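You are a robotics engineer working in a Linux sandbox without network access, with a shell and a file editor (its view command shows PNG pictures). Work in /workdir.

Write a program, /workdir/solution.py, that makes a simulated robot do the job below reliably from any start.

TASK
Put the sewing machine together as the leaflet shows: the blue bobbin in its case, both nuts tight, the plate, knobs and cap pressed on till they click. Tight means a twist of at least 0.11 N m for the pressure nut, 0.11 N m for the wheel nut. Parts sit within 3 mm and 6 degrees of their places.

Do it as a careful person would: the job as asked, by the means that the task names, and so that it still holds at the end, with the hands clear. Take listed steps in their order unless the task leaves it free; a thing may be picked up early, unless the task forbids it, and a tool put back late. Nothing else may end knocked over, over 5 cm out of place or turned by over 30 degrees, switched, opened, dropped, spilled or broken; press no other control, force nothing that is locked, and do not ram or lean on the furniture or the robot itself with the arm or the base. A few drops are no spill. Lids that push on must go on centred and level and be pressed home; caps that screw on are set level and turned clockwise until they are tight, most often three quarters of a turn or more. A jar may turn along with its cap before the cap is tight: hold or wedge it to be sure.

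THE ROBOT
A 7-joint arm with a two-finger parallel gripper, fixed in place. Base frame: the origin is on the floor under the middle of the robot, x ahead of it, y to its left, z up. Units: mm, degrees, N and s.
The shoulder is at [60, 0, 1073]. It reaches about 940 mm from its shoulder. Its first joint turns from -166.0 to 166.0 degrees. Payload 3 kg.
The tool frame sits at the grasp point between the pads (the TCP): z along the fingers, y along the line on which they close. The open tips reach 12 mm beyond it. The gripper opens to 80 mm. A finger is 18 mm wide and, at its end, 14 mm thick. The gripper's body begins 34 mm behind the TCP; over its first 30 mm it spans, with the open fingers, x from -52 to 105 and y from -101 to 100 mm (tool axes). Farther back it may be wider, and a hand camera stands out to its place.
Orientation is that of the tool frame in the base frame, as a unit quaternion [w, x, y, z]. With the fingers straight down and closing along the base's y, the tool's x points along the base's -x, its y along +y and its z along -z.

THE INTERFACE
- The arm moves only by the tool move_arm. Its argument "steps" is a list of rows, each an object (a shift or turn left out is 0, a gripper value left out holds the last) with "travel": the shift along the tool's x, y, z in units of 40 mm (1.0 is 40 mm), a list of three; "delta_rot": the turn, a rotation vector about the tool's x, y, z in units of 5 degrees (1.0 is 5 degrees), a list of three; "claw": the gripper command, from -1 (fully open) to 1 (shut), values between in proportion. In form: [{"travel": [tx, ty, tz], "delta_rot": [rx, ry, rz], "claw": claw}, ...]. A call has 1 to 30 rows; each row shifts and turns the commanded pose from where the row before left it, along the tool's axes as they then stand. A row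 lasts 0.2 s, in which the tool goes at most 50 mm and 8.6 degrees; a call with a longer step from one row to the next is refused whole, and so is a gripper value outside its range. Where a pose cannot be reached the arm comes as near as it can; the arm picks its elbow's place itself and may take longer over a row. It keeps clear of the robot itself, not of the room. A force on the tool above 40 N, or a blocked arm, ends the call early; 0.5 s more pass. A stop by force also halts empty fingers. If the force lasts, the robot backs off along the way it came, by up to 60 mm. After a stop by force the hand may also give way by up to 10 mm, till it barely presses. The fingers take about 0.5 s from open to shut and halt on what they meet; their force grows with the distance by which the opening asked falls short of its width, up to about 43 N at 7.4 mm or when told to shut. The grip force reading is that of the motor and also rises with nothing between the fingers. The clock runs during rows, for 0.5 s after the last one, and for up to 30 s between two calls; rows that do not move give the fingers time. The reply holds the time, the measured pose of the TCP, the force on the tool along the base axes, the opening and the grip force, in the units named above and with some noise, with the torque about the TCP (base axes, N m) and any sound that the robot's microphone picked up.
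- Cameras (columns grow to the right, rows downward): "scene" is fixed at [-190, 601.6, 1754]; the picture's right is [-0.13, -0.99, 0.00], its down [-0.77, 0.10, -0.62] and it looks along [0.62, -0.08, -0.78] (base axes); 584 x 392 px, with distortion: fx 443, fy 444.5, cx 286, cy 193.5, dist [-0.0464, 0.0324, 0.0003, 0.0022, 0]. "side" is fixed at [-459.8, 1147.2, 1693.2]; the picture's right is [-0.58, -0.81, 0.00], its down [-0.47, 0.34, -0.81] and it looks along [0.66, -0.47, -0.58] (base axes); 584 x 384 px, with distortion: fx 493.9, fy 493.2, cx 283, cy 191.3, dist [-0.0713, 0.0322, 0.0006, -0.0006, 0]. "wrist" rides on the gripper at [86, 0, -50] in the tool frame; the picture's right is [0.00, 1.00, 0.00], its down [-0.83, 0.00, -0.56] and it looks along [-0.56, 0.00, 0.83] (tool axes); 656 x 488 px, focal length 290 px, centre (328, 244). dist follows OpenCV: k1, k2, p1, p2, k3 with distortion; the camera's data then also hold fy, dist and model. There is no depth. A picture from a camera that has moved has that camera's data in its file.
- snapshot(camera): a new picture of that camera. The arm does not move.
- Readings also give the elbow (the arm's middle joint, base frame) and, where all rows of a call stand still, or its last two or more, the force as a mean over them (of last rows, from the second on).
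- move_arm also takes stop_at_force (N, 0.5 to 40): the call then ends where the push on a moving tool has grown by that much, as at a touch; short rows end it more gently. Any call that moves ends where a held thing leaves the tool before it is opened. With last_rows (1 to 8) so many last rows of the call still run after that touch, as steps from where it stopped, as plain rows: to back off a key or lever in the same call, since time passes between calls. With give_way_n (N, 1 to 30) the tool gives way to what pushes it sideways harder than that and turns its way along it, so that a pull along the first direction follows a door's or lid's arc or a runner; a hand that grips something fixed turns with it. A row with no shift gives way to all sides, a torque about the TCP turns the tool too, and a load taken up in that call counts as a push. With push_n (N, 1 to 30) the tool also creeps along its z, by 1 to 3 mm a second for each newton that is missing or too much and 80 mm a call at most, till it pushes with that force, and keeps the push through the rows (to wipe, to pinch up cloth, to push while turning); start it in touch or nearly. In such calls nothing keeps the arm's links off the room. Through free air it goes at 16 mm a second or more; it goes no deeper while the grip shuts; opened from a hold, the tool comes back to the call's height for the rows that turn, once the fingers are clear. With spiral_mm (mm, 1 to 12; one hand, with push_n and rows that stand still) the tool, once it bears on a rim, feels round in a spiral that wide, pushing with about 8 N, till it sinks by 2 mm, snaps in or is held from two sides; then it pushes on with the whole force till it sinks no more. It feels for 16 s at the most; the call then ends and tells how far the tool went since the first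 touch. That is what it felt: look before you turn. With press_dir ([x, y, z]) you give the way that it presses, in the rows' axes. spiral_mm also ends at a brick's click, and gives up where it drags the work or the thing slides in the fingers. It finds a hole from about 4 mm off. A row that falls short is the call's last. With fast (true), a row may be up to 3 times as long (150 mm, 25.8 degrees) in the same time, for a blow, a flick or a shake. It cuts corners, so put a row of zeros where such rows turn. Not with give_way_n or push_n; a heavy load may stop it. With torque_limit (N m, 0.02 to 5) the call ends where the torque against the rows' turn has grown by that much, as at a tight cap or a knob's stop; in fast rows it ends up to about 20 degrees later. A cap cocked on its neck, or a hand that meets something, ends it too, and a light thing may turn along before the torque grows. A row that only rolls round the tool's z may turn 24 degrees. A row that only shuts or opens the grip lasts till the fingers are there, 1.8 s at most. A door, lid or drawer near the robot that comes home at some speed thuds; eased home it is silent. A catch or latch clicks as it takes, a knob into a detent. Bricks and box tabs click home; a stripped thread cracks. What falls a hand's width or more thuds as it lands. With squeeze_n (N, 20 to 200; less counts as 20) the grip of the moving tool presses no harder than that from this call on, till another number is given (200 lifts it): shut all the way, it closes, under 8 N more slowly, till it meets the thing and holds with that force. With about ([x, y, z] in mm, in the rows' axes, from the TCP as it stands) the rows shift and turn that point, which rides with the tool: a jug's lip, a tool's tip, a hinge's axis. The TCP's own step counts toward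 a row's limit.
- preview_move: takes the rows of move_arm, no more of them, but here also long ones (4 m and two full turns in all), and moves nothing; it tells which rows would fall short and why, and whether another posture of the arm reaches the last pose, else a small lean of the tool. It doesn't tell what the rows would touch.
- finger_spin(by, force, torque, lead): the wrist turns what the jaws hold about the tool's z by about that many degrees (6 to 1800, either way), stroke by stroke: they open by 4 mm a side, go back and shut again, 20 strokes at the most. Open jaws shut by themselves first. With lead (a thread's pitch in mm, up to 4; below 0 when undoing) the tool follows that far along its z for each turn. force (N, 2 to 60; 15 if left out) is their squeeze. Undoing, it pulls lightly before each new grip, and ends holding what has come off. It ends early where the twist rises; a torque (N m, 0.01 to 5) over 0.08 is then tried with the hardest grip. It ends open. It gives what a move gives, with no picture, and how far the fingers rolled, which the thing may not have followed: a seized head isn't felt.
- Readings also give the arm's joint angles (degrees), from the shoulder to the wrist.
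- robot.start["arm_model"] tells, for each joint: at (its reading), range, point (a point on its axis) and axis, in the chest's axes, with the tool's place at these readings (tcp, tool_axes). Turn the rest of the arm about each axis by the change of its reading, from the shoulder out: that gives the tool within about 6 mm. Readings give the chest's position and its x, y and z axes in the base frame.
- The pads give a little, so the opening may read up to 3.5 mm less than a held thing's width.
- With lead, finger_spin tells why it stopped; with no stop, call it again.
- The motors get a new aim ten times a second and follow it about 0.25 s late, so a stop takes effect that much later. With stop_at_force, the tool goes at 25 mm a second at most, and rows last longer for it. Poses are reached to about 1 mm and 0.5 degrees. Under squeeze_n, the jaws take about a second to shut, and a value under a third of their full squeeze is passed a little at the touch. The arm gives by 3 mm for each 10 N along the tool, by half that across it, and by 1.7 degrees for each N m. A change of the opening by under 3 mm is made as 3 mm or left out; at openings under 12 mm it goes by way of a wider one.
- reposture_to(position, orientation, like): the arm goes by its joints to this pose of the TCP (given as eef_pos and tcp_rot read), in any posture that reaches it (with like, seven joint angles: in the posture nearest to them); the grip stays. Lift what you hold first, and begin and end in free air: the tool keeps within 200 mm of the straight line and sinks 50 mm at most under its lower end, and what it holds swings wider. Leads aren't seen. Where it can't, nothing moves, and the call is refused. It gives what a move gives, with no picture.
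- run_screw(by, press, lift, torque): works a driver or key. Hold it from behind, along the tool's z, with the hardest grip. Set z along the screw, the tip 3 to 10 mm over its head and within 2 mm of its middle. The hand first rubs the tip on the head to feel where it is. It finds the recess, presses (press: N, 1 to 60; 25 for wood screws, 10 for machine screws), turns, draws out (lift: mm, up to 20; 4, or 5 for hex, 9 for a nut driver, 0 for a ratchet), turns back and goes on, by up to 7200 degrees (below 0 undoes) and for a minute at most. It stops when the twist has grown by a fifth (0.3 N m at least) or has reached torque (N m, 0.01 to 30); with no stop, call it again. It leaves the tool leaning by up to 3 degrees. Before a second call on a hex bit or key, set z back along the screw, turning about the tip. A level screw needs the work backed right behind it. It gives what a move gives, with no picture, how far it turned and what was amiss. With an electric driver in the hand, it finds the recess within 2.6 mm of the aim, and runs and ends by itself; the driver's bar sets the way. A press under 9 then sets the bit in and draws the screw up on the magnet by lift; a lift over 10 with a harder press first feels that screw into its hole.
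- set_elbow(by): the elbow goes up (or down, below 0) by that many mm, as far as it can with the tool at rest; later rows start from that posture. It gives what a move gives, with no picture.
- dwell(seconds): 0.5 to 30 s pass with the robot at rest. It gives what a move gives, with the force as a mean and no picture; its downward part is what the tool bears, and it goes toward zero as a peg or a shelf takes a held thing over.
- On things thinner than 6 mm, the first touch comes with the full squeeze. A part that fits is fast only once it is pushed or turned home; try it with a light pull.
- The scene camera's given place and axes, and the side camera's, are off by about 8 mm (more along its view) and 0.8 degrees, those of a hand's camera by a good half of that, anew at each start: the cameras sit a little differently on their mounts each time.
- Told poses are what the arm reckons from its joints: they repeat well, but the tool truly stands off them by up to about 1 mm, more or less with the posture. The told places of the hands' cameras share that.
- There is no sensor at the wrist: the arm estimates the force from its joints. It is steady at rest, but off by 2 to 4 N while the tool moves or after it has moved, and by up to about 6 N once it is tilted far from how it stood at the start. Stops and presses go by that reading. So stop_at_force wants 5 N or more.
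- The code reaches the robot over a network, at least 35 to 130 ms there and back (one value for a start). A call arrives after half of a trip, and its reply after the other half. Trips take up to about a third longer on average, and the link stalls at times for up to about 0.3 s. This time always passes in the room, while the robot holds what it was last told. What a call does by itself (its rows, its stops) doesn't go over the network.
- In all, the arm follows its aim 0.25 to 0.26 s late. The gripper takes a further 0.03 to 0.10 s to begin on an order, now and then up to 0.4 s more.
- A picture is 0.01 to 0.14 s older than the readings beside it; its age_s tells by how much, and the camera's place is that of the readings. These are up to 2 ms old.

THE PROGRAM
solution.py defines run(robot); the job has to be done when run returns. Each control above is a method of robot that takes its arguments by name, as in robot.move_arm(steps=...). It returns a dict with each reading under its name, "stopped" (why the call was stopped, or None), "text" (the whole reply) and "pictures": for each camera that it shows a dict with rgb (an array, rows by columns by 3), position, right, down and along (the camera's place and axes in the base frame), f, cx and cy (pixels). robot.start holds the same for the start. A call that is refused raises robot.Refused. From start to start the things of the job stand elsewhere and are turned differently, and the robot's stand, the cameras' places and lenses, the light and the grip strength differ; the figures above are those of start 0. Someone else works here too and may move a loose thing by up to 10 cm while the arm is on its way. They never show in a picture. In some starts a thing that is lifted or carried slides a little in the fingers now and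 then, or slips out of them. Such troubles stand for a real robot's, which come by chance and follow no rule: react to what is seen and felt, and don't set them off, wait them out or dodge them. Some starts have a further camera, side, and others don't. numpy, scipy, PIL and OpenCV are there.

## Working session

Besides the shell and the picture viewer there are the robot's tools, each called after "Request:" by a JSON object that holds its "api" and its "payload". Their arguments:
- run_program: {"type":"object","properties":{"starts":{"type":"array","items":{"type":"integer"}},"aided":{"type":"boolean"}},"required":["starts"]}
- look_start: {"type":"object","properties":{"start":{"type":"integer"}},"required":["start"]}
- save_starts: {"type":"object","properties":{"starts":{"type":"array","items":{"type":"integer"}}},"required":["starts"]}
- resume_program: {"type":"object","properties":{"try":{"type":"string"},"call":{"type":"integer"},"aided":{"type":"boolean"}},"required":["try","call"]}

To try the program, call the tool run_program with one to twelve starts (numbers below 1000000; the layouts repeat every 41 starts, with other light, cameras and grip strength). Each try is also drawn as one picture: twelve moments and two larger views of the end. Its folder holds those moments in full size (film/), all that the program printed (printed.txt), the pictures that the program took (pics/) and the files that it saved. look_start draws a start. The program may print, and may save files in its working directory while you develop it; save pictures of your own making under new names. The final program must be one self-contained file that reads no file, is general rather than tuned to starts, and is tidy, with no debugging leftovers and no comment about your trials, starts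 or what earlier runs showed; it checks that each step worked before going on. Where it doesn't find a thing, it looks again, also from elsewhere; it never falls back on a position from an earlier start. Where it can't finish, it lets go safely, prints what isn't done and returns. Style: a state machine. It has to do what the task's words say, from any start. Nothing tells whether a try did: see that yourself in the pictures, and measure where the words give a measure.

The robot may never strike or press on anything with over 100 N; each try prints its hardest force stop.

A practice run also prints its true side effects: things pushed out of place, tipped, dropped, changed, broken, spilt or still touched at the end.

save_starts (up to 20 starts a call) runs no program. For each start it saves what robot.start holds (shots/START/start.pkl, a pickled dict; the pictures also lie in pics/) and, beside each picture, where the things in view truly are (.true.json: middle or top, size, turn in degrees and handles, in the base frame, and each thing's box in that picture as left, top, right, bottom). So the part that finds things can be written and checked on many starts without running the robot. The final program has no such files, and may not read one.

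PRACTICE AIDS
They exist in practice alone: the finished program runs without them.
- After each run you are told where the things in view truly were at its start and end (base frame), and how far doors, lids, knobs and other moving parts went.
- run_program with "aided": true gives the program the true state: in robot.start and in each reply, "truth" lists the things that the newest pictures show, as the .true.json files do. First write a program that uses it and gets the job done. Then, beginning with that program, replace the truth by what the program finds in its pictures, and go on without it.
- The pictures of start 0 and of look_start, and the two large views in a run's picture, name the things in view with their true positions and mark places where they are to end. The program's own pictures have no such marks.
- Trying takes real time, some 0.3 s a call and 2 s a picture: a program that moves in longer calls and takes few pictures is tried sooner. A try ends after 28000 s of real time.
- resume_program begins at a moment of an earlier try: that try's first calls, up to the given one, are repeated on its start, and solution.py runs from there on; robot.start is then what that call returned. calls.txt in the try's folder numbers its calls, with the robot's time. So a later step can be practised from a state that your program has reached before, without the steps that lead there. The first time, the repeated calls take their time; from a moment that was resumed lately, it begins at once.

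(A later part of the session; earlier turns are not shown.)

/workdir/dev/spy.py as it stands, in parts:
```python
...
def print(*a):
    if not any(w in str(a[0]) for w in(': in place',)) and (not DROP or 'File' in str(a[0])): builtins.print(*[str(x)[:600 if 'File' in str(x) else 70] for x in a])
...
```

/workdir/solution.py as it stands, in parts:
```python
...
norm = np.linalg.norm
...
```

Request:
{"api": "run_program", "payload": {"starts": [236637,633868,228770,110319,20749,784498]}}

```text
start 236637: the program ran to its end; ended at 1010 s after 452 calls; force stops 0; side effects: none; picture: runs/051_start236637/film.png
truly, at the start (base frame, mm): bobbin case middle [256.0, 375.0, 738.0], turned -150.0 degrees; wound bobbin middle [194.0, 773.0, 736.0], turned -112.0 degrees; presser spring middle [222.0, 622.0, 740.0], turned 178.0 degrees; hand wheel middle [741.0, 247.0, 748.0], turned -22.0 degrees; thread reel middle [286.0, 443.0, 752.0], turned -144.0 degrees; empty bobbin middle [167.0, 503.0, 736.0], turned -180.0 degrees; cover plate middle [268.0, 708.0, 738.0], turned 116.0 degrees; pressure nut middle [169.0, 601.0, 737.0], turned 15.0 degrees; tension knob middle [488.0, 184.0, 740.0], turned -119.0 degrees; stitch knob middle [362.0, 301.0, 741.0], turned 3.0 degrees; wheel nut middle [574.0, 206.0, 738.0], turned -154.0 degrees; reel cap middle [497.0, 125.0, 737.0], turned -51.0 degrees; sewing machine middle [474.0, 481.0, 872.0], turned -45.0 degrees
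truly, at the end (base frame, mm): bobbin case middle [357.0, 581.0, 773.0], turned 180.0 degrees; wound bobbin middle [357.0, 581.0, 775.0], turned -172.0 degrees; presser spring middle [423.0, 540.0, 972.0], turned 178.0 degrees; hand wheel middle [601.0, 354.0, 930.0], turned 45.0 degrees; thread reel middle [491.0, 463.0, 980.0], turned -129.0 degrees; empty bobbin middle [557.0, 398.0, 976.0], turned 165.0 degrees; cover plate middle [357.0, 581.0, 790.0], turned 135.0 degrees; pressure nut middle [423.0, 540.0, 989.0], turned -17.0 degrees; tension knob middle [393.0, 508.0, 895.0], turned -45.0 degrees; stitch knob middle [522.0, 366.0, 855.0], turned 135.0 degrees; wheel nut middle [620.0, 335.0, 930.0], turned 45.0 degrees; reel cap middle [491.0, 463.0, 1010.0], turned -20.0 degrees; sewing machine middle [474.0, 481.0, 872.0], turned -45.0 degrees
bobbin case: in place
wound bobbin: in place
cover plate: in place
presser spring: in place
pressure nut: the arm has wound itself up
pressure nut: in place
stitch knob: in place
tension knob: in place
hand wheel: in place
wheel nut: in place
empty bobbin: in place
thread reel: in place
reel cap: in place
The machine is put together.

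start 633868: the program ran to its end; ended at 1315 s after 776 calls; force stops 0; side effects: none; picture: runs/051_start633868/film.png
truly, at the start (base frame, mm): bobbin case middle [410.0, 321.0, 738.0], turned -12.0 degrees; wound bobbin middle [338.0, 621.0, 736.0], turned -72.0 degrees; presser spring middle [471.0, 184.0, 740.0], turned -120.0 degrees; hand wheel middle [804.0, 131.0, 748.0], turned 68.0 degrees; thread reel middle [450.0, 232.0, 752.0], turned 179.0 degrees; empty bobbin middle [252.0, 715.0, 736.0], turned 113.0 degrees; cover plate middle [241.0, 488.0, 738.0], turned -120.0 degrees; pressure nut middle [288.0, 418.0, 737.0], turned -126.0 degrees; tension knob middle [614.0, 42.0, 740.0], turned -99.0 degrees; stitch knob middle [577.0, 150.0, 741.0], turned 107.0 degrees; wheel nut middle [712.0, -49.0, 738.0], turned -91.0 degrees; reel cap middle [675.0, 177.0, 737.0], turned 129.0 degrees; sewing machine middle [544.0, 410.0, 872.0], turned -45.0 degrees
truly, at the end (base frame, mm): bobbin case middle [428.0, 509.0, 773.0], turned -72.0 degrees; wound bobbin middle [428.0, 510.0, 775.0], turned -102.0 degrees; hand wheel middle [672.0, 283.0, 930.0], turned 45.0 degrees; thread reel middle [562.0, 393.0, 980.0], turned -151.0 degrees; empty bobbin middle [628.0, 327.0, 976.0], turned 76.0 degrees; cover plate middle [428.0, 510.0, 790.0], turned 135.0 degrees; pressure nut middle [494.0, 470.0, 989.0], turned -155.0 degrees; tension knob middle [464.0, 437.0, 895.0], turned -45.0 degrees; stitch knob middle [592.0, 296.0, 855.0], turned 135.0 degrees; wheel nut middle [691.0, 264.0, 930.0], turned -135.0 degrees; reel cap middle [562.0, 392.0, 1010.0], turned 114.0 degrees; sewing machine middle [544.0, 410.0,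 872.0], turned -45.0 degrees
bobbin case: in place
wound bobbin: in place
cover plate: a move was stopped: stopped in row 7: the held thing left the tool; the commanded pose is now the measured one
cover plate: in place
presser spring: in place
pressure nut: in place
stitch knob: in place
tension knob: in place
hand wheel: in place
wheel nut: in place
empty bobbin: in place
thread reel: in place
reel cap: in place
The machine is put together.

start 228770: the program ran to its end; ended at 1256 s after 713 calls; force stops 0; side effects: none; picture: runs/051_start228770/film.png
truly, at the start (base frame, mm): bobbin case middle [213.0, 626.0, 738.0], turned 148.0 degrees; wound bobbin middle [439.0, 157.0, 736.0], turned 60.0 degrees; presser spring middle [214.0, 353.0, 740.0], turned -155.0 degrees; hand wheel middle [822.0, 121.0, 748.0], turned 109.0 degrees; thread reel middle [411.0, 230.0, 752.0], turned 132.0 degrees; empty bobbin middle [275.0, 701.0, 736.0], turned 27.0 degrees; cover plate middle [357.0, 595.0, 738.0], turned 19.0 degrees; pressure nut middle [357.0, 317.0, 737.0], turned 49.0 degrees; tension knob middle [497.0, 177.0, 740.0], turned 38.0 degrees; stitch knob middle [674.0, 163.0, 741.0], turned 64.0 degrees; wheel nut middle [732.0, 62.0, 738.0], turned -60.0 degrees; reel cap middle [654.0, 101.0, 737.0], turned -95.0 degrees; sewing machine middle [509.0, 375.0, 872.0], turned -45.0 degrees
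truly, at the end (base frame, mm): bobbin case middle [393.0, 474.0, 773.0], turned 118.0 degrees; wound bobbin middle [393.0, 473.0, 775.0], turned 92.0 degrees; presser spring middle [458.0, 433.0, 972.0], turned -154.0 degrees; hand wheel middle [636.0, 247.0, 930.0], turned 45.0 degrees; thread reel middle [527.0, 357.0, 980.0], turned 148.0 degrees; empty bobbin middle [593.0, 291.0, 976.0], turned -18.0 degrees; cover plate middle [392.0, 475.0, 790.0], turned -45.0 degrees; pressure nut middle [458.0, 434.0, 989.0], turned 32.0 degrees; tension knob middle [429.0, 402.0, 895.0], turned 135.0 degrees; stitch knob middle [557.0, 260.0, 855.0], turned 135.0 degrees; wheel nut middle [655.0, 228.0, 930.0], turned 45.0 degrees; reel cap middle [527.0, 357.0, 1010.0], turned -79.0 degrees; sewing machine middle [509.0, 375.0, 872.0], turned -45.0 degrees
bobbin case: in place
wound bobbin: it is no longer where it was
wound bobbin: in place
cover plate: in place
presser spring: in place
pressure nut: in place
stitch knob: in place
tension knob: in place
hand wheel: in place
wheel nut: in place
empty bobbin: in place
thread reel: in place
reel cap: in place
The machine is put together.

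start 110319: the program ran to its end; ended at 906 s after 437 calls; force stops 0; side effects: none; picture: runs/051_start110319/film.png
truly, at the start (base frame, mm): bobbin case middle [112.0, 360.0, 738.0], turned -5.0 degrees; wound bobbin middle [43.0, 579.0, 736.0], turned 116.0 degrees; presser spring middle [17.0, 494.0, 740.0], turned 130.0 degrees; hand wheel middle [698.0, 269.0, 748.0], turned 89.0 degrees; thread reel middle [304.0, 189.0, 752.0], turned 18.0 degrees; empty bobbin middle [186.0, 579.0, 736.0], turned -3.0 degrees; cover plate middle [148.0, 721.0, 738.0], turned -73.0 degrees; pressure nut middle [124.0, 432.0, 737.0], turned -156.0 degrees; tension knob middle [230.0, 372.0, 740.0], turned -144.0 degrees; stitch knob middle [441.0, 72.0, 741.0], turned -133.0 degrees; wheel nut middle [464.0, 153.0, 738.0], turned 49.0 degrees; reel cap middle [626.0, 91.0, 737.0], turned -171.0 degrees; sewing machine middle [403.0, 410.0, 872.0], turned -45.0 degrees
truly, at the end (base frame, mm): bobbin case middle [286.0, 510.0, 773.0], turned -95.0 degrees; wound bobbin middle [286.0, 510.0, 775.0], turned 58.0 degrees; presser spring middle [351.0, 470.0, 972.0], turned 129.0 degrees; hand wheel middle [530.0, 283.0, 930.0], turned 45.0 degrees; thread reel middle [421.0, 393.0, 980.0], turned -13.0 degrees; empty bobbin middle [487.0, 327.0, 976.0], turned -33.0 degrees; cover plate middle [286.0, 510.0, 790.0], turned 135.0 degrees; pressure nut middle [352.0, 470.0, 989.0], turned -156.0 degrees; tension knob middle [323.0, 437.0, 895.0], turned 135.0 degrees; stitch knob middle [451.0, 296.0, 855.0], turned -45.0 degrees; wheel nut middle [549.0, 264.0, 930.0], turned 45.0 degrees; reel cap middle [421.0, 392.0, 1010.0], turned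 -108.0 degrees; sewing machine middle [403.0, 410.0, 872.0], turned -45.0 degrees
bobbin case: in place
wound bobbin: in place
cover plate: in place
presser spring: in place
pressure nut: in place
stitch knob: in place
tension knob: it is no longer where it was
tension knob: in place
hand wheel: in place
wheel nut: in place
empty bobbin: in place
thread reel: in place
reel cap: in place
The machine is put together.

start 20749: the program ran to its end; ended at 1040 s after 494 calls; force stops 0; side effects: none; picture: runs/051_start20749/film.png
truly, at the start (base frame, mm): bobbin case middle [244.0, 542.0, 738.0], turned 1.0 degrees; wound bobbin middle [252.0, 834.0, 736.0], turned -106.0 degrees; presser spring middle [365.0, 404.0, 740.0], turned -1.0 degrees; hand wheel middle [746.0, 434.0, 748.0], turned 172.0 degrees; thread reel middle [132.0, 601.0, 752.0], turned -80.0 degrees; empty bobbin middle [190.0, 568.0, 736.0], turned 99.0 degrees; cover plate middle [89.0, 780.0, 738.0], turned -163.0 degrees; pressure nut middle [210.0, 773.0, 737.0], turned -165.0 degrees; tension knob middle [518.0, 364.0, 740.0], turned -97.0 degrees; stitch knob middle [290.0, 477.0, 741.0], turned 7.0 degrees; wheel nut middle [498.0, 253.0, 738.0], turned 147.0 degrees; reel cap middle [426.0, 397.0, 737.0], turned 86.0 degrees
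truly, at the end (base frame, mm): bobbin case middle [287.0, 722.0, 773.0], turned -59.0 degrees; wound bobbin middle [287.0, 722.0, 775.0], turned -157.0 degrees; presser spring middle [352.0, 682.0, 972.0], turned 74.0 degrees; hand wheel middle [530.0, 495.0, 930.0], turned -135.0 degrees; thread reel middle [421.0, 605.0, 980.0], turned -112.0 degrees; empty bobbin middle [487.0, 539.0, 976.0], turned 39.0 degrees; cover plate middle [286.0, 722.0, 790.0], turned 135.0 degrees; pressure nut middle [352.0, 682.0, 989.0], turned -164.0 degrees; tension knob middle [323.0, 649.0, 895.0], turned 135.0 degrees; stitch knob middle [451.0, 508.0, 855.0], turned 135.0 degrees; wheel nut middle [549.0, 476.0, 930.0], turned 45.0 degrees; reel cap middle [421.0, 605.0, 1010.0], turned 115.0 degrees; sewing machine middle [403.0, 622.0, 872.0], turned -45.0 degrees
bobbin case: in place
wound bobbin: in place
cover plate: in place
presser spring: in place
pressure nut: in place
stitch knob: in place
tension knob: in place
hand wheel: in place
wheel nut: in place
empty bobbin: in place
thread reel: in place
reel cap: in place
The machine is put together.

start 784498: the program ran to its end; ended at 1338 s after 773 calls; force stops 0; side effects: none; picture: runs/051_start784498/film.png
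truly, at the start (base frame, mm): bobbin case middle [361.0, 628.0, 738.0], turned -174.0 degrees; wound bobbin middle [318.0, 764.0, 736.0], turned -93.0 degrees; presser spring middle [318.0, 361.0, 740.0], turned -171.0 degrees; hand wheel middle [798.0, 69.0, 748.0], turned 139.0 degrees; thread reel middle [452.0, 225.0, 752.0], turned -82.0 degrees; empty bobbin middle [234.0, 390.0, 736.0], turned -113.0 degrees; cover plate middle [179.0, 601.0, 738.0], turned 44.0 degrees; pressure nut middle [228.0, 521.0, 737.0], turned -88.0 degrees; tension knob middle [525.0, 146.0, 740.0], turned -56.0 degrees; stitch knob middle [413.0, 318.0, 741.0], turned 11.0 degrees; wheel nut middle [776.0, 390.0, 738.0], turned 99.0 degrees; reel cap middle [671.0, 180.0, 737.0], turned 51.0 degrees; sewing machine middle [544.0, 410.0, 872.0], turned -45.0 degrees
truly, at the end (base frame, mm): bobbin case middle [428.0, 510.0, 773.0], turned 156.0 degrees; wound bobbin middle [429.0, 509.0, 775.0], turned -169.0 degrees; presser spring middle [493.0, 470.0, 972.0], turned -155.0 degrees; hand wheel middle [672.0, 283.0, 930.0], turned -136.0 degrees; thread reel middle [562.0, 393.0, 980.0], turned -52.0 degrees; empty bobbin middle [628.0, 326.0, 976.0], turned -128.0 degrees; cover plate middle [428.0, 510.0, 790.0], turned -45.0 degrees; pressure nut middle [493.0, 470.0, 989.0], turned -148.0 degrees; tension knob middle [464.0, 437.0, 895.0], turned -45.0 degrees; stitch knob middle [592.0, 296.0, 855.0], turned 135.0 degrees; wheel nut middle [691.0, 264.0, 930.0], turned -135.0 degrees; reel cap middle [562.0, 393.0, 1010.0], turned 69.0 degrees; sewing machine middle [544.0, 410.0, 872.0], turned -45.0 degrees
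bobbin case: in place
wound bobbin: in place
cover plate: it is no longer where it was
cover plate: in place
presser spring: in place
pressure nut: in place
stitch knob: in place
tension knob: in place
hand wheel: in place
wheel nut: in place
empty bobbin: in place
thread reel: in place
reel cap: in place
The machine is put together.
```

```bash
cd /workdir && cmp solution.py dev/final_v8.py && echo same; wc -l solution.py
```

```text
same
2044 solution.py
```

Request:
{"api": "run_program", "payload": {"starts": [810874,284817,934013,219501,593825,623403], "aided": false}}

```text
start 810874: the program ran to its end; ended at 1020 s after 507 calls; force stops 0; side effects: none; picture: runs/052_start810874/film.png
truly, at the start (base frame, mm): bobbin case middle [320.0, 490.0, 738.0], turned -63.0 degrees; wound bobbin middle [367.0, 787.0, 736.0], turned 55.0 degrees; presser spring middle [282.0, 765.0, 740.0], turned -152.0 degrees; hand wheel middle [758.0, 228.0, 748.0], turned -77.0 degrees; thread reel middle [711.0, 350.0, 752.0], turned 37.0 degrees; empty bobbin middle [306.0, 726.0, 736.0], turned -145.0 degrees; cover plate middle [172.0, 601.0, 738.0], turned 61.0 degrees; pressure nut middle [232.0, 771.0, 737.0], turned 54.0 degrees; tension knob middle [261.0, 524.0, 740.0], turned 105.0 degrees; stitch knob middle [363.0, 417.0, 741.0], turned 144.0 degrees; wheel nut middle [494.0, 277.0, 738.0], turned -87.0 degrees; reel cap middle [566.0, 199.0, 737.0], turned 63.0 degrees
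truly, at the end (base frame, mm): bobbin case middle [357.0, 651.0, 773.0], turned -138.0 degrees; wound bobbin middle [357.0, 651.0, 775.0], turned -20.0 degrees; presser spring middle [423.0, 611.0, 972.0], turned -178.0 degrees; hand wheel middle [601.0, 424.0, 930.0], turned -133.0 degrees; thread reel middle [491.0, 533.0, 980.0], turned 67.0 degrees; empty bobbin middle [557.0, 468.0, 976.0], turned 156.0 degrees; cover plate middle [357.0, 651.0, 790.0], turned -45.0 degrees; pressure nut middle [423.0, 611.0, 989.0], turned 53.0 degrees; tension knob middle [393.0, 579.0, 895.0], turned 135.0 degrees; stitch knob middle [522.0, 437.0, 855.0], turned -45.0 degrees; wheel nut middle [620.0, 405.0, 930.0], turned -135.0 degrees; reel cap middle [491.0, 534.0, 1010.0], turned 93.0 degrees; sewing machine middle [474.0, 552.0, 872.0], turned -45.0 degrees
bobbin case: in place
wound bobbin: in place
cover plate: in place
presser spring: it is no longer where it was
presser spring: in place
pressure nut: in place
stitch knob: in place
tension knob: in place
hand wheel: in place
wheel nut: in place
empty bobbin: in place
thread reel: in place
reel cap: in place
The machine is put together.

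start 284817: the program ran to its end; ended at 1113 s after 677 calls; force stops 0; side effects: none; picture: runs/052_start284817/film.png
truly, at the start (base frame, mm): bobbin case middle [213.0, 626.0, 738.0], turned 148.0 degrees; wound bobbin middle [439.0, 157.0, 736.0], turned 60.0 degrees; presser spring middle [214.0, 353.0, 740.0], turned -155.0 degrees; hand wheel middle [822.0, 121.0, 748.0], turned 109.0 degrees; thread reel middle [411.0, 230.0, 752.0], turned 132.0 degrees; empty bobbin middle [274.0, 701.0, 736.0], turned 27.0 degrees; cover plate middle [357.0, 595.0, 738.0], turned 19.0 degrees; pressure nut middle [357.0, 317.0, 737.0], turned 49.0 degrees; tension knob middle [497.0, 177.0, 740.0], turned 38.0 degrees; stitch knob middle [674.0, 163.0, 741.0], turned 64.0 degrees; wheel nut middle [732.0, 62.0, 738.0], turned -60.0 degrees; reel cap middle [654.0, 101.0, 737.0], turned -95.0 degrees
truly, at the end (base frame, mm): bobbin case middle [393.0, 474.0, 773.0], turned 118.0 degrees; wound bobbin middle [393.0, 475.0, 775.0], turned 60.0 degrees; presser spring middle [458.0, 434.0, 972.0], turned -152.0 degrees; hand wheel middle [636.0, 247.0, 930.0], turned 45.0 degrees; thread reel middle [527.0, 357.0, 980.0], turned 147.0 degrees; empty bobbin middle [593.0, 291.0, 976.0], turned -18.0 degrees; cover plate middle [392.0, 475.0, 790.0], turned -45.0 degrees; pressure nut middle [458.0, 434.0, 989.0], turned 31.0 degrees; tension knob middle [429.0, 402.0, 895.0], turned 135.0 degrees; stitch knob middle [557.0, 260.0, 855.0], turned 135.0 degrees; wheel nut middle [655.0, 229.0, 930.0], turned 45.0 degrees; reel cap middle [527.0, 357.0, 1010.0], turned -50.0 degrees; sewing machine middle [509.0, 375.0, 872.0], turned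 -45.0 degrees
bobbin case: in place
wound bobbin: in place
cover plate: in place
presser spring: in place
pressure nut: in place
stitch knob: in place
tension knob: in place
hand wheel: in place
wheel nut: in place
empty bobbin: in place
thread reel: in place
reel cap: in place
The machine is put together.

start 934013: the program ran to its end; ended at 1133 s after 646 calls; force stops 0; side effects: none; picture: runs/052_start934013/film.png
truly, at the start (base frame, mm): bobbin case middle [274.0, 530.0, 738.0], turned 35.0 degrees; wound bobbin middle [330.0, 309.0, 736.0], turned 3.0 degrees; presser spring middle [433.0, 191.0, 740.0], turned -171.0 degrees; hand wheel middle [769.0, 153.0, 748.0], turned 114.0 degrees; thread reel middle [551.0, 35.0, 752.0], turned -104.0 degrees; empty bobbin middle [329.0, 641.0, 736.0], turned 90.0 degrees; cover plate middle [213.0, 575.0, 738.0], turned -37.0 degrees; pressure nut middle [211.0, 441.0, 737.0], turned -43.0 degrees; tension knob middle [191.0, 339.0, 740.0], turned -23.0 degrees; stitch knob middle [478.0, 121.0, 741.0], turned -139.0 degrees; wheel nut middle [613.0, 56.0, 738.0], turned 43.0 degrees; reel cap middle [660.0, 13.0, 737.0], turned -172.0 degrees; sewing machine middle [509.0, 375.0, 872.0], turned -45.0 degrees
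truly, at the end (base frame, mm): bobbin case middle [393.0, 474.0, 773.0], turned 6.0 degrees; wound bobbin middle [393.0, 474.0, 775.0], turned -58.0 degrees; presser spring middle [459.0, 435.0, 972.0], turned -112.0 degrees; hand wheel middle [636.0, 247.0, 930.0], turned 45.0 degrees; thread reel middle [527.0, 357.0, 980.0], turned -59.0 degrees; empty bobbin middle [592.0, 292.0, 976.0], turned 45.0 degrees; cover plate middle [392.0, 475.0, 790.0], turned -45.0 degrees; pressure nut middle [458.0, 434.0, 989.0], turned -58.0 degrees; tension knob middle [429.0, 402.0, 895.0], turned -45.0 degrees; stitch knob middle [557.0, 260.0, 855.0], turned 135.0 degrees; wheel nut middle [655.0, 228.0, 930.0], turned 45.0 degrees; reel cap middle [527.0, 357.0, 1010.0], turned -155.0 degrees; sewing machine middle [509.0, 375.0, 872.0], turned -45.0 degrees
bobbin case: in place
wound bobbin: in place
cover plate: in place
presser spring: in place
pressure nut: in place
stitch knob: in place
tension knob: in place
hand wheel: in place
wheel nut: in place
empty bobbin: in place
thread reel: in place
reel cap: in place
The machine is put together.

start 219501: the program ran to its end; ended at 921 s after 428 calls; force stops 0; side effects: none; picture: runs/052_start219501/film.png
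truly, at the start (base frame, mm): bobbin case middle [275.0, 419.0, 738.0], turned -73.0 degrees; wound bobbin middle [216.0, 480.0, 736.0], turned -65.0 degrees; presser spring middle [313.0, 744.0, 740.0], turned 48.0 degrees; hand wheel middle [657.0, 146.0, 748.0], turned 33.0 degrees; thread reel middle [475.0, 133.0, 752.0], turned 145.0 degrees; empty bobbin middle [243.0, 701.0, 736.0], turned -3.0 degrees; cover plate middle [78.0, 683.0, 738.0], turned 143.0 degrees; pressure nut middle [371.0, 354.0, 737.0], turned 146.0 degrees; tension knob middle [261.0, 755.0, 740.0], turned 157.0 degrees; stitch knob middle [552.0, 198.0, 741.0], turned 90.0 degrees; wheel nut middle [472.0, 244.0, 738.0], turned 8.0 degrees; reel cap middle [576.0, 295.0, 737.0], turned -107.0 degrees; sewing machine middle [438.0, 516.0, 872.0], turned -45.0 degrees
truly, at the end (base frame, mm): bobbin case middle [321.0, 616.0, 773.0], turned -118.0 degrees; wound bobbin middle [322.0, 616.0, 775.0], turned -110.0 degrees; presser spring middle [387.0, 576.0, 972.0], turned 61.0 degrees; hand wheel middle [566.0, 389.0, 930.0], turned 45.0 degrees; thread reel middle [456.0, 499.0, 980.0], turned -140.0 degrees; empty bobbin middle [522.0, 433.0, 976.0], turned -18.0 degrees; cover plate middle [322.0, 616.0, 790.0], turned -45.0 degrees; pressure nut middle [387.0, 576.0, 989.0], turned 173.0 degrees; tension knob middle [358.0, 543.0, 895.0], turned -45.0 degrees; stitch knob middle [486.0, 402.0, 855.0], turned 135.0 degrees; wheel nut middle [585.0, 370.0, 930.0], turned 45.0 degrees; reel cap middle [456.0, 499.0, 1010.0], turned -91.0 degrees; sewing machine middle [438.0, 516.0, 872.0], turned -45.0 degrees
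bobbin case: in place
wound bobbin: in place
cover plate: in place
presser spring: in place
pressure nut: in place
stitch knob: in place
tension knob: in place
hand wheel: in place
wheel nut: in place
empty bobbin: in place
thread reel: in place
reel cap: in place
The machine is put together.

start 593825: the program ran to its end; ended at 1192 s after 744 calls; force stops 0; side effects: none; picture: runs/052_start593825/film.png
truly, at the start (base frame, mm): bobbin case middle [101.0, 634.0, 738.0], turned 105.0 degrees; wound bobbin middle [228.0, 486.0, 736.0], turned 86.0 degrees; presser spring middle [317.0, 379.0, 740.0], turned 100.0 degrees; hand wheel middle [786.0, 291.0, 748.0], turned 44.0 degrees; thread reel middle [502.0, 317.0, 752.0], turned -150.0 degrees; empty bobbin middle [203.0, 811.0, 736.0], turned 126.0 degrees; cover plate middle [260.0, 704.0, 738.0], turned -21.0 degrees; pressure nut middle [182.0, 618.0, 737.0], turned 120.0 degrees; tension knob middle [291.0, 418.0, 740.0], turned -82.0 degrees; stitch knob middle [269.0, 543.0, 741.0], turned 30.0 degrees; wheel nut middle [359.0, 434.0, 738.0], turned -79.0 degrees; reel cap middle [446.0, 251.0, 737.0], turned 105.0 degrees
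truly, at the end (base frame, mm): bobbin case middle [393.0, 616.0, 773.0], turned 45.0 degrees; wound bobbin middle [392.0, 616.0, 775.0], turned 41.0 degrees; presser spring middle [458.0, 576.0, 972.0], turned 146.0 degrees; hand wheel middle [636.0, 389.0, 930.0], turned 45.0 degrees; thread reel middle [527.0, 498.0, 980.0], turned -105.0 degrees; empty bobbin middle [593.0, 433.0, 976.0], turned 125.0 degrees; cover plate middle [392.0, 616.0, 790.0], turned -45.0 degrees; pressure nut middle [458.0, 576.0, 989.0], turned 90.0 degrees; tension knob middle [429.0, 543.0, 895.0], turned -45.0 degrees; stitch knob middle [557.0, 402.0, 855.0], turned 135.0 degrees; wheel nut middle [655.0, 370.0, 930.0], turned -135.0 degrees; reel cap middle [527.0, 499.0, 1010.0], turned 120.0 degrees; sewing machine middle [509.0, 516.0, 872.0], turned -45.0 degrees
bobbin case: in place
wound bobbin: in place
cover plate: in place
presser spring: in place
pressure nut: in place
stitch knob: in place
tension knob: in place
hand wheel: in place
wheel nut: in place
empty bobbin: in place
thread reel: in place
reel cap: in place
The machine is put together.

start 623403: the program ran to its end; ended at 848 s after 417 calls; force stops 0; side effects: none; picture: runs/052_start623403/film.png
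truly, at the start (base frame, mm): bobbin case middle [336.0, 382.0, 738.0], turned -131.0 degrees; wound bobbin middle [666.0, 393.0, 736.0], turned 75.0 degrees; presser spring middle [425.0, 325.0, 740.0], turned -179.0 degrees; hand wheel middle [611.0, -292.0, 748.0], turned 124.0 degrees; thread reel middle [387.0, -186.0, 752.0], turned -103.0 degrees; empty bobbin middle [462.0, 500.0, 736.0], turned -151.0 degrees; cover plate middle [518.0, 393.0, 738.0], turned -89.0 degrees; pressure nut middle [421.0, -62.0, 737.0], turned -73.0 degrees; tension knob middle [448.0, -152.0, 740.0], turned -29.0 degrees; stitch knob middle [399.0, 100.0, 741.0], turned 72.0 degrees; wheel nut middle [491.0, -212.0, 738.0], turned 30.0 degrees; reel cap middle [392.0, -110.0, 737.0], turned -162.0 degrees
truly, at the end (base frame, mm): bobbin case middle [563.0, 257.0, 773.0], turned 169.0 degrees; wound bobbin middle [562.0, 257.0, 775.0], turned -45.0 degrees; hand wheel middle [575.0, -75.0, 930.0], turned 0.0 degrees; thread reel middle [575.0, 80.0, 980.0], turned -29.0 degrees; empty bobbin middle [575.0, -13.0, 976.0], turned 179.0 degrees; cover plate middle [563.0, 258.0, 790.0], turned -90.0 degrees; pressure nut middle [581.0, 183.0, 989.0], turned 3.0 degrees; tension knob middle [537.0, 181.0, 895.0], turned -90.0 degrees; stitch knob middle [528.0, -10.0, 855.0], turned -90.0 degrees; wheel nut middle [575.0, -102.0, 930.0], turned 0.0 degrees; reel cap middle [575.0, 80.0, 1010.0], turned -117.0 degrees; sewing machine middle [575.0, 105.0, 872.0], turned -90.0 degrees
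bobbin case: in place
wound bobbin: in place
cover plate: in place
presser spring: in place
pressure nut: in place
stitch knob: in place
tension knob: in place
hand wheel: in place
wheel nut: in place
empty bobbin: in place
thread reel: in place
reel cap: in place
The machine is put together.
```

View /workdir/runs/052_start623403/film.png

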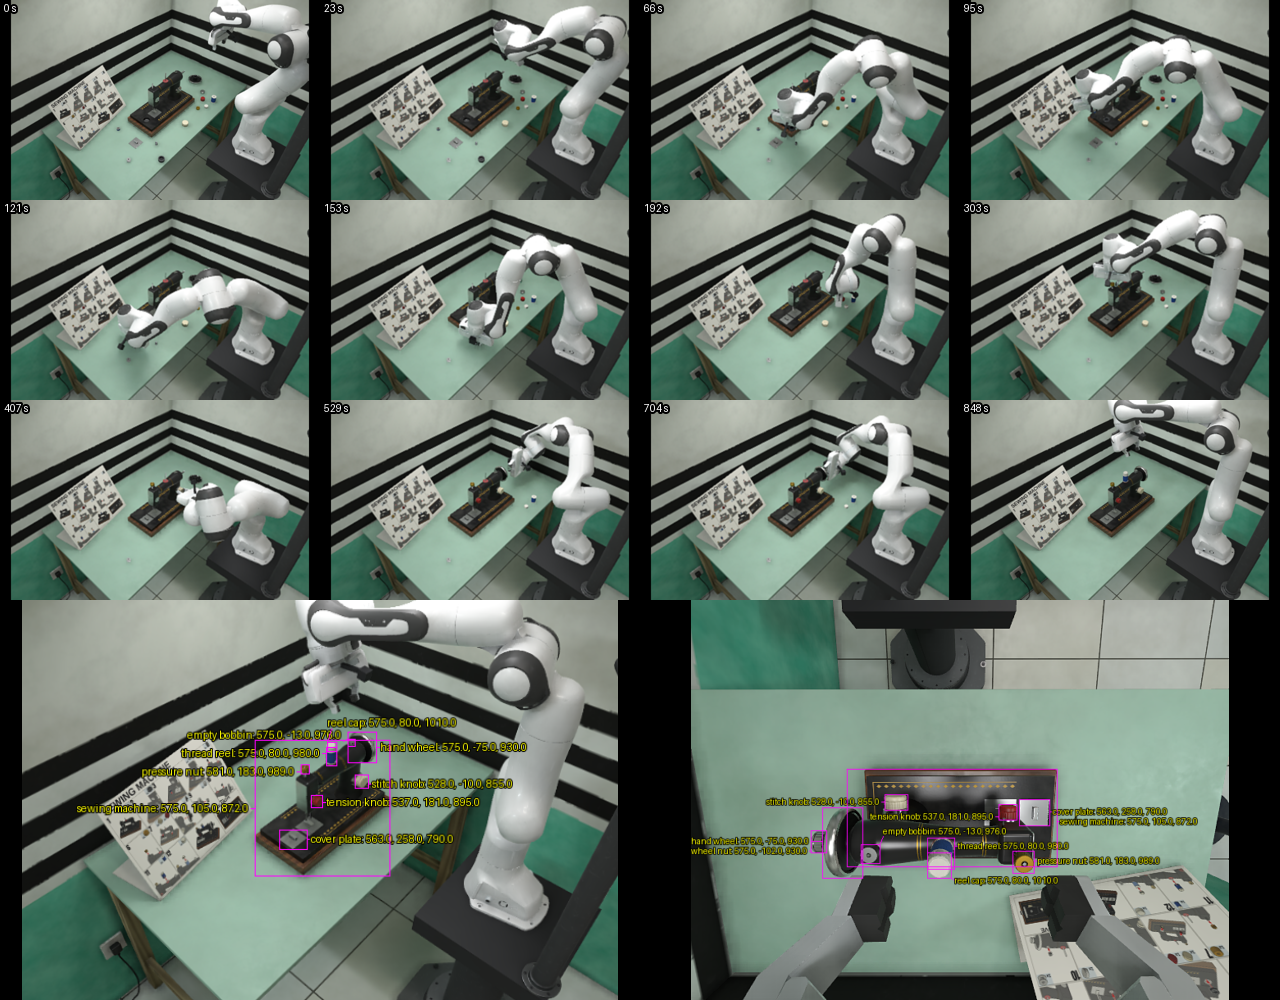

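```bash
cd /workdir; ls runs/052_start593825; ls runs/052_start593825/film; for d in runs/051_* runs/052_*; do echo "== $d"; grep -v "in place$" $d/printed.txt; done; echo; head -5 runs/052_start593825/calls.txt | cut -c1-400; grep -n -i "finger_spin\|torque_limit" runs/052_start593825/calls.txt | cut -c1-260 | tail -30
```

```text
calls.txt
film
film.png
pics
printed.txt
solution.py
00_0s.png
01_38s.png
02_79s.png
03_117s.png
04_166s.png
05_232s.png
06_364s.png
07_516s.png
08_708s.png
09_921s.png
10_1021s.png
11_1192s.png
== runs/051_start110319
tension knob: it is no longer where it was
The machine is put together.
== runs/051_start20749
The machine is put together.
== runs/051_start228770
wound bobbin: it is no longer where it was
The machine is put together.
== runs/051_start236637
pressure nut: the arm has wound itself up
The machine is put together.
== runs/051_start633868
cover plate: a move was stopped: stopped in row 7: the held thing left the tool; the commanded pose is now the measured one
The machine is put together.
== runs/051_start784498
cover plate: it is no longer where it was
The machine is put together.
== runs/052_start219501
The machine is put together.
== runs/052_start284817
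The machine is put together.
== runs/052_start593825
The machine is put together.
== runs/052_start623403
The machine is put together.
== runs/052_start810874
presser spring: it is no longer where it was
The machine is put together.
== runs/052_start934013
The machine is put together.

1 1.6 s reposture_to
2 3.2 s reposture_to
3 4.8 s reposture_to
4 5.5 s move_arm
5 5.6 s snapshot
172:172 262.9 s finger_spin
174:174 296.6 s finger_spin
176:176 330.3 s finger_spin
178:178 364.1 s finger_spin
180:180 380.3 s finger_spin
182:182 393.3 s finger_spin
```

```bash
cd /workdir; grep -n -i "tight\|torque" solution.py | cut -c1-150; python3 - <<'E'
import numpy as np
# true end middles of the last six tries, in the machine's own frame
names="case bobbin plate pnut tknob sknob wheel wnut ebobbin reel cap".split()
R={810874:((474,552,-45),[(357,651,773),(357,651,775),(357,651,790),(423,611,989),(393,579,895),(522,437,855),(601,424,930),(620,405,930),(557,468,976),(491,533,980),(491,534,1010)]),
284817:((509,375,-45),[(393,474,773),(393,475,775),(392,475,790),(458,434,989),(429,402,895),(557,260,855),(636,247,930),(655,229,930),(593,291,976),(527,357,980),(527,357,1010)]),
934013:((509,375,-45),[(393,474,773),(393,474,775),(392,475,790),(458,434,989),(429,402,895),(557,260,855),(636,247,930),(655,228,930),(592,292,976),(527,357,980),(527,357,1010)]),
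219501:((438,516,-45),[(321,616,773),(322,616,775),(322,616,790),(387,576,989),(358,543,895),(486,402,855),(566,389,930),(585,370,930),(522,433,976),(456,499,980),(456,499,1010)]),
593825:((509,516,-45),[(393,616,773),(392,616,775),(392,616,790),(458,576,989),(429,543,895),(557,402,855),(636,389,930),(655,370,930),(593,433,976),(527,498,980),(527,499,1010)]),
623403:((575,105,-90),[(563,257,773),(562,257,775),(563,258,790),(581,183,989),(537,181,895),(528,-10,855),(575,-75,930),(575,-102,930),(575,-13,976),(575,80,980),(575,80,1010)])}
A=[]
for s,((x,y,t),P) in R.items():
    c,n=np.cos(np.radians(t)),np.sin(np.radians(t))
    A.append([((p[0]-x)*c+(p[1]-y)*n,-(p[0]-x)*n+(p[1]-y)*c,p[2]) for p in P])
A=np.array(A); m=np.median(A,0)
for i,k in enumerate(names): print(k,m[i].round(1),'largest spread',np.linalg.norm(A[:,i]-m[i],axis=1).max().round(1))
E
```

```text
528:    def torque(self):
529:        return np.array(self.reading["ft_torque"]) @ self.origin[:3, :3]
1200:TIGHT_PINCHES = lattice((0, 12, 15, 18, 21, 25, 30, 35, 40, 48), (0, 3, -3, 6, -6),
1315:        for pinches, any_yaw, slack in ((PLAIN_PINCHES, YAWS, SLACK), (TIGHT_PINCHES, FINE_YAWS, 8)):
1472:TIGHT = 0.18        # N m, with a margin over what the task asks
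1473:TIGHT_ENOUGH = 0.14  # N m, once a nut has had more turns than its thread is long
1651:        """Follow a nut's thread from the angle `start` to -reach, open and swing back to +reach; the torque met."""
1652:        seat, torques, angles = self.part.seat, [], np.linspace(start, -reach, 13)[1:]
1657:            torques.append((self.arm.torque + np.cross(lever, self.arm.force)) @ seat[:3, 2])
1660:        return np.mean(torques)
1940:            torque = TIGHT if turns < thread + 3 else TIGHT_ENOUGH
1941:            reply = self.robot.finger_spin(by=540, force=15, torque=torque, lead=pitch)
1951:        raise Trouble("it does not come tight")
1956:        The motion itself shows in the torque reading, so each firm stroke is weighed against one with open fingers.
1974:            if len(twists) >= 4 and np.mean(twists[-4:]) > TIGHT_ENOUGH:
1978:        raise Trouble("it does not come tight")
case [-152.4  -12.   773. ] largest spread 1.1
bobbin [-152.7  -12.   775. ] largest spread 1.2
plate [-153.2  -12.   790. ] largest spread 0.9
pnut [-77.9   5.8 989. ] largest spread 0.8
tknob [-75.7 -37.5 895. ] largest spread 1.0
sknob [115.1 -47.2 855. ] largest spread 0.8
wheel [ 1.803e+02 -4.000e-01  9.300e+02] largest spread 1.1
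wnut [207.1  -0.  930. ] largest spread 0.7
ebobbin [118.1  -0.  976. ] largest spread 0.7
reel [ 25.5  -0.  980. ] largest spread 1.4
cap [  24.9   -0.  1010. ] largest spread 0.7
```

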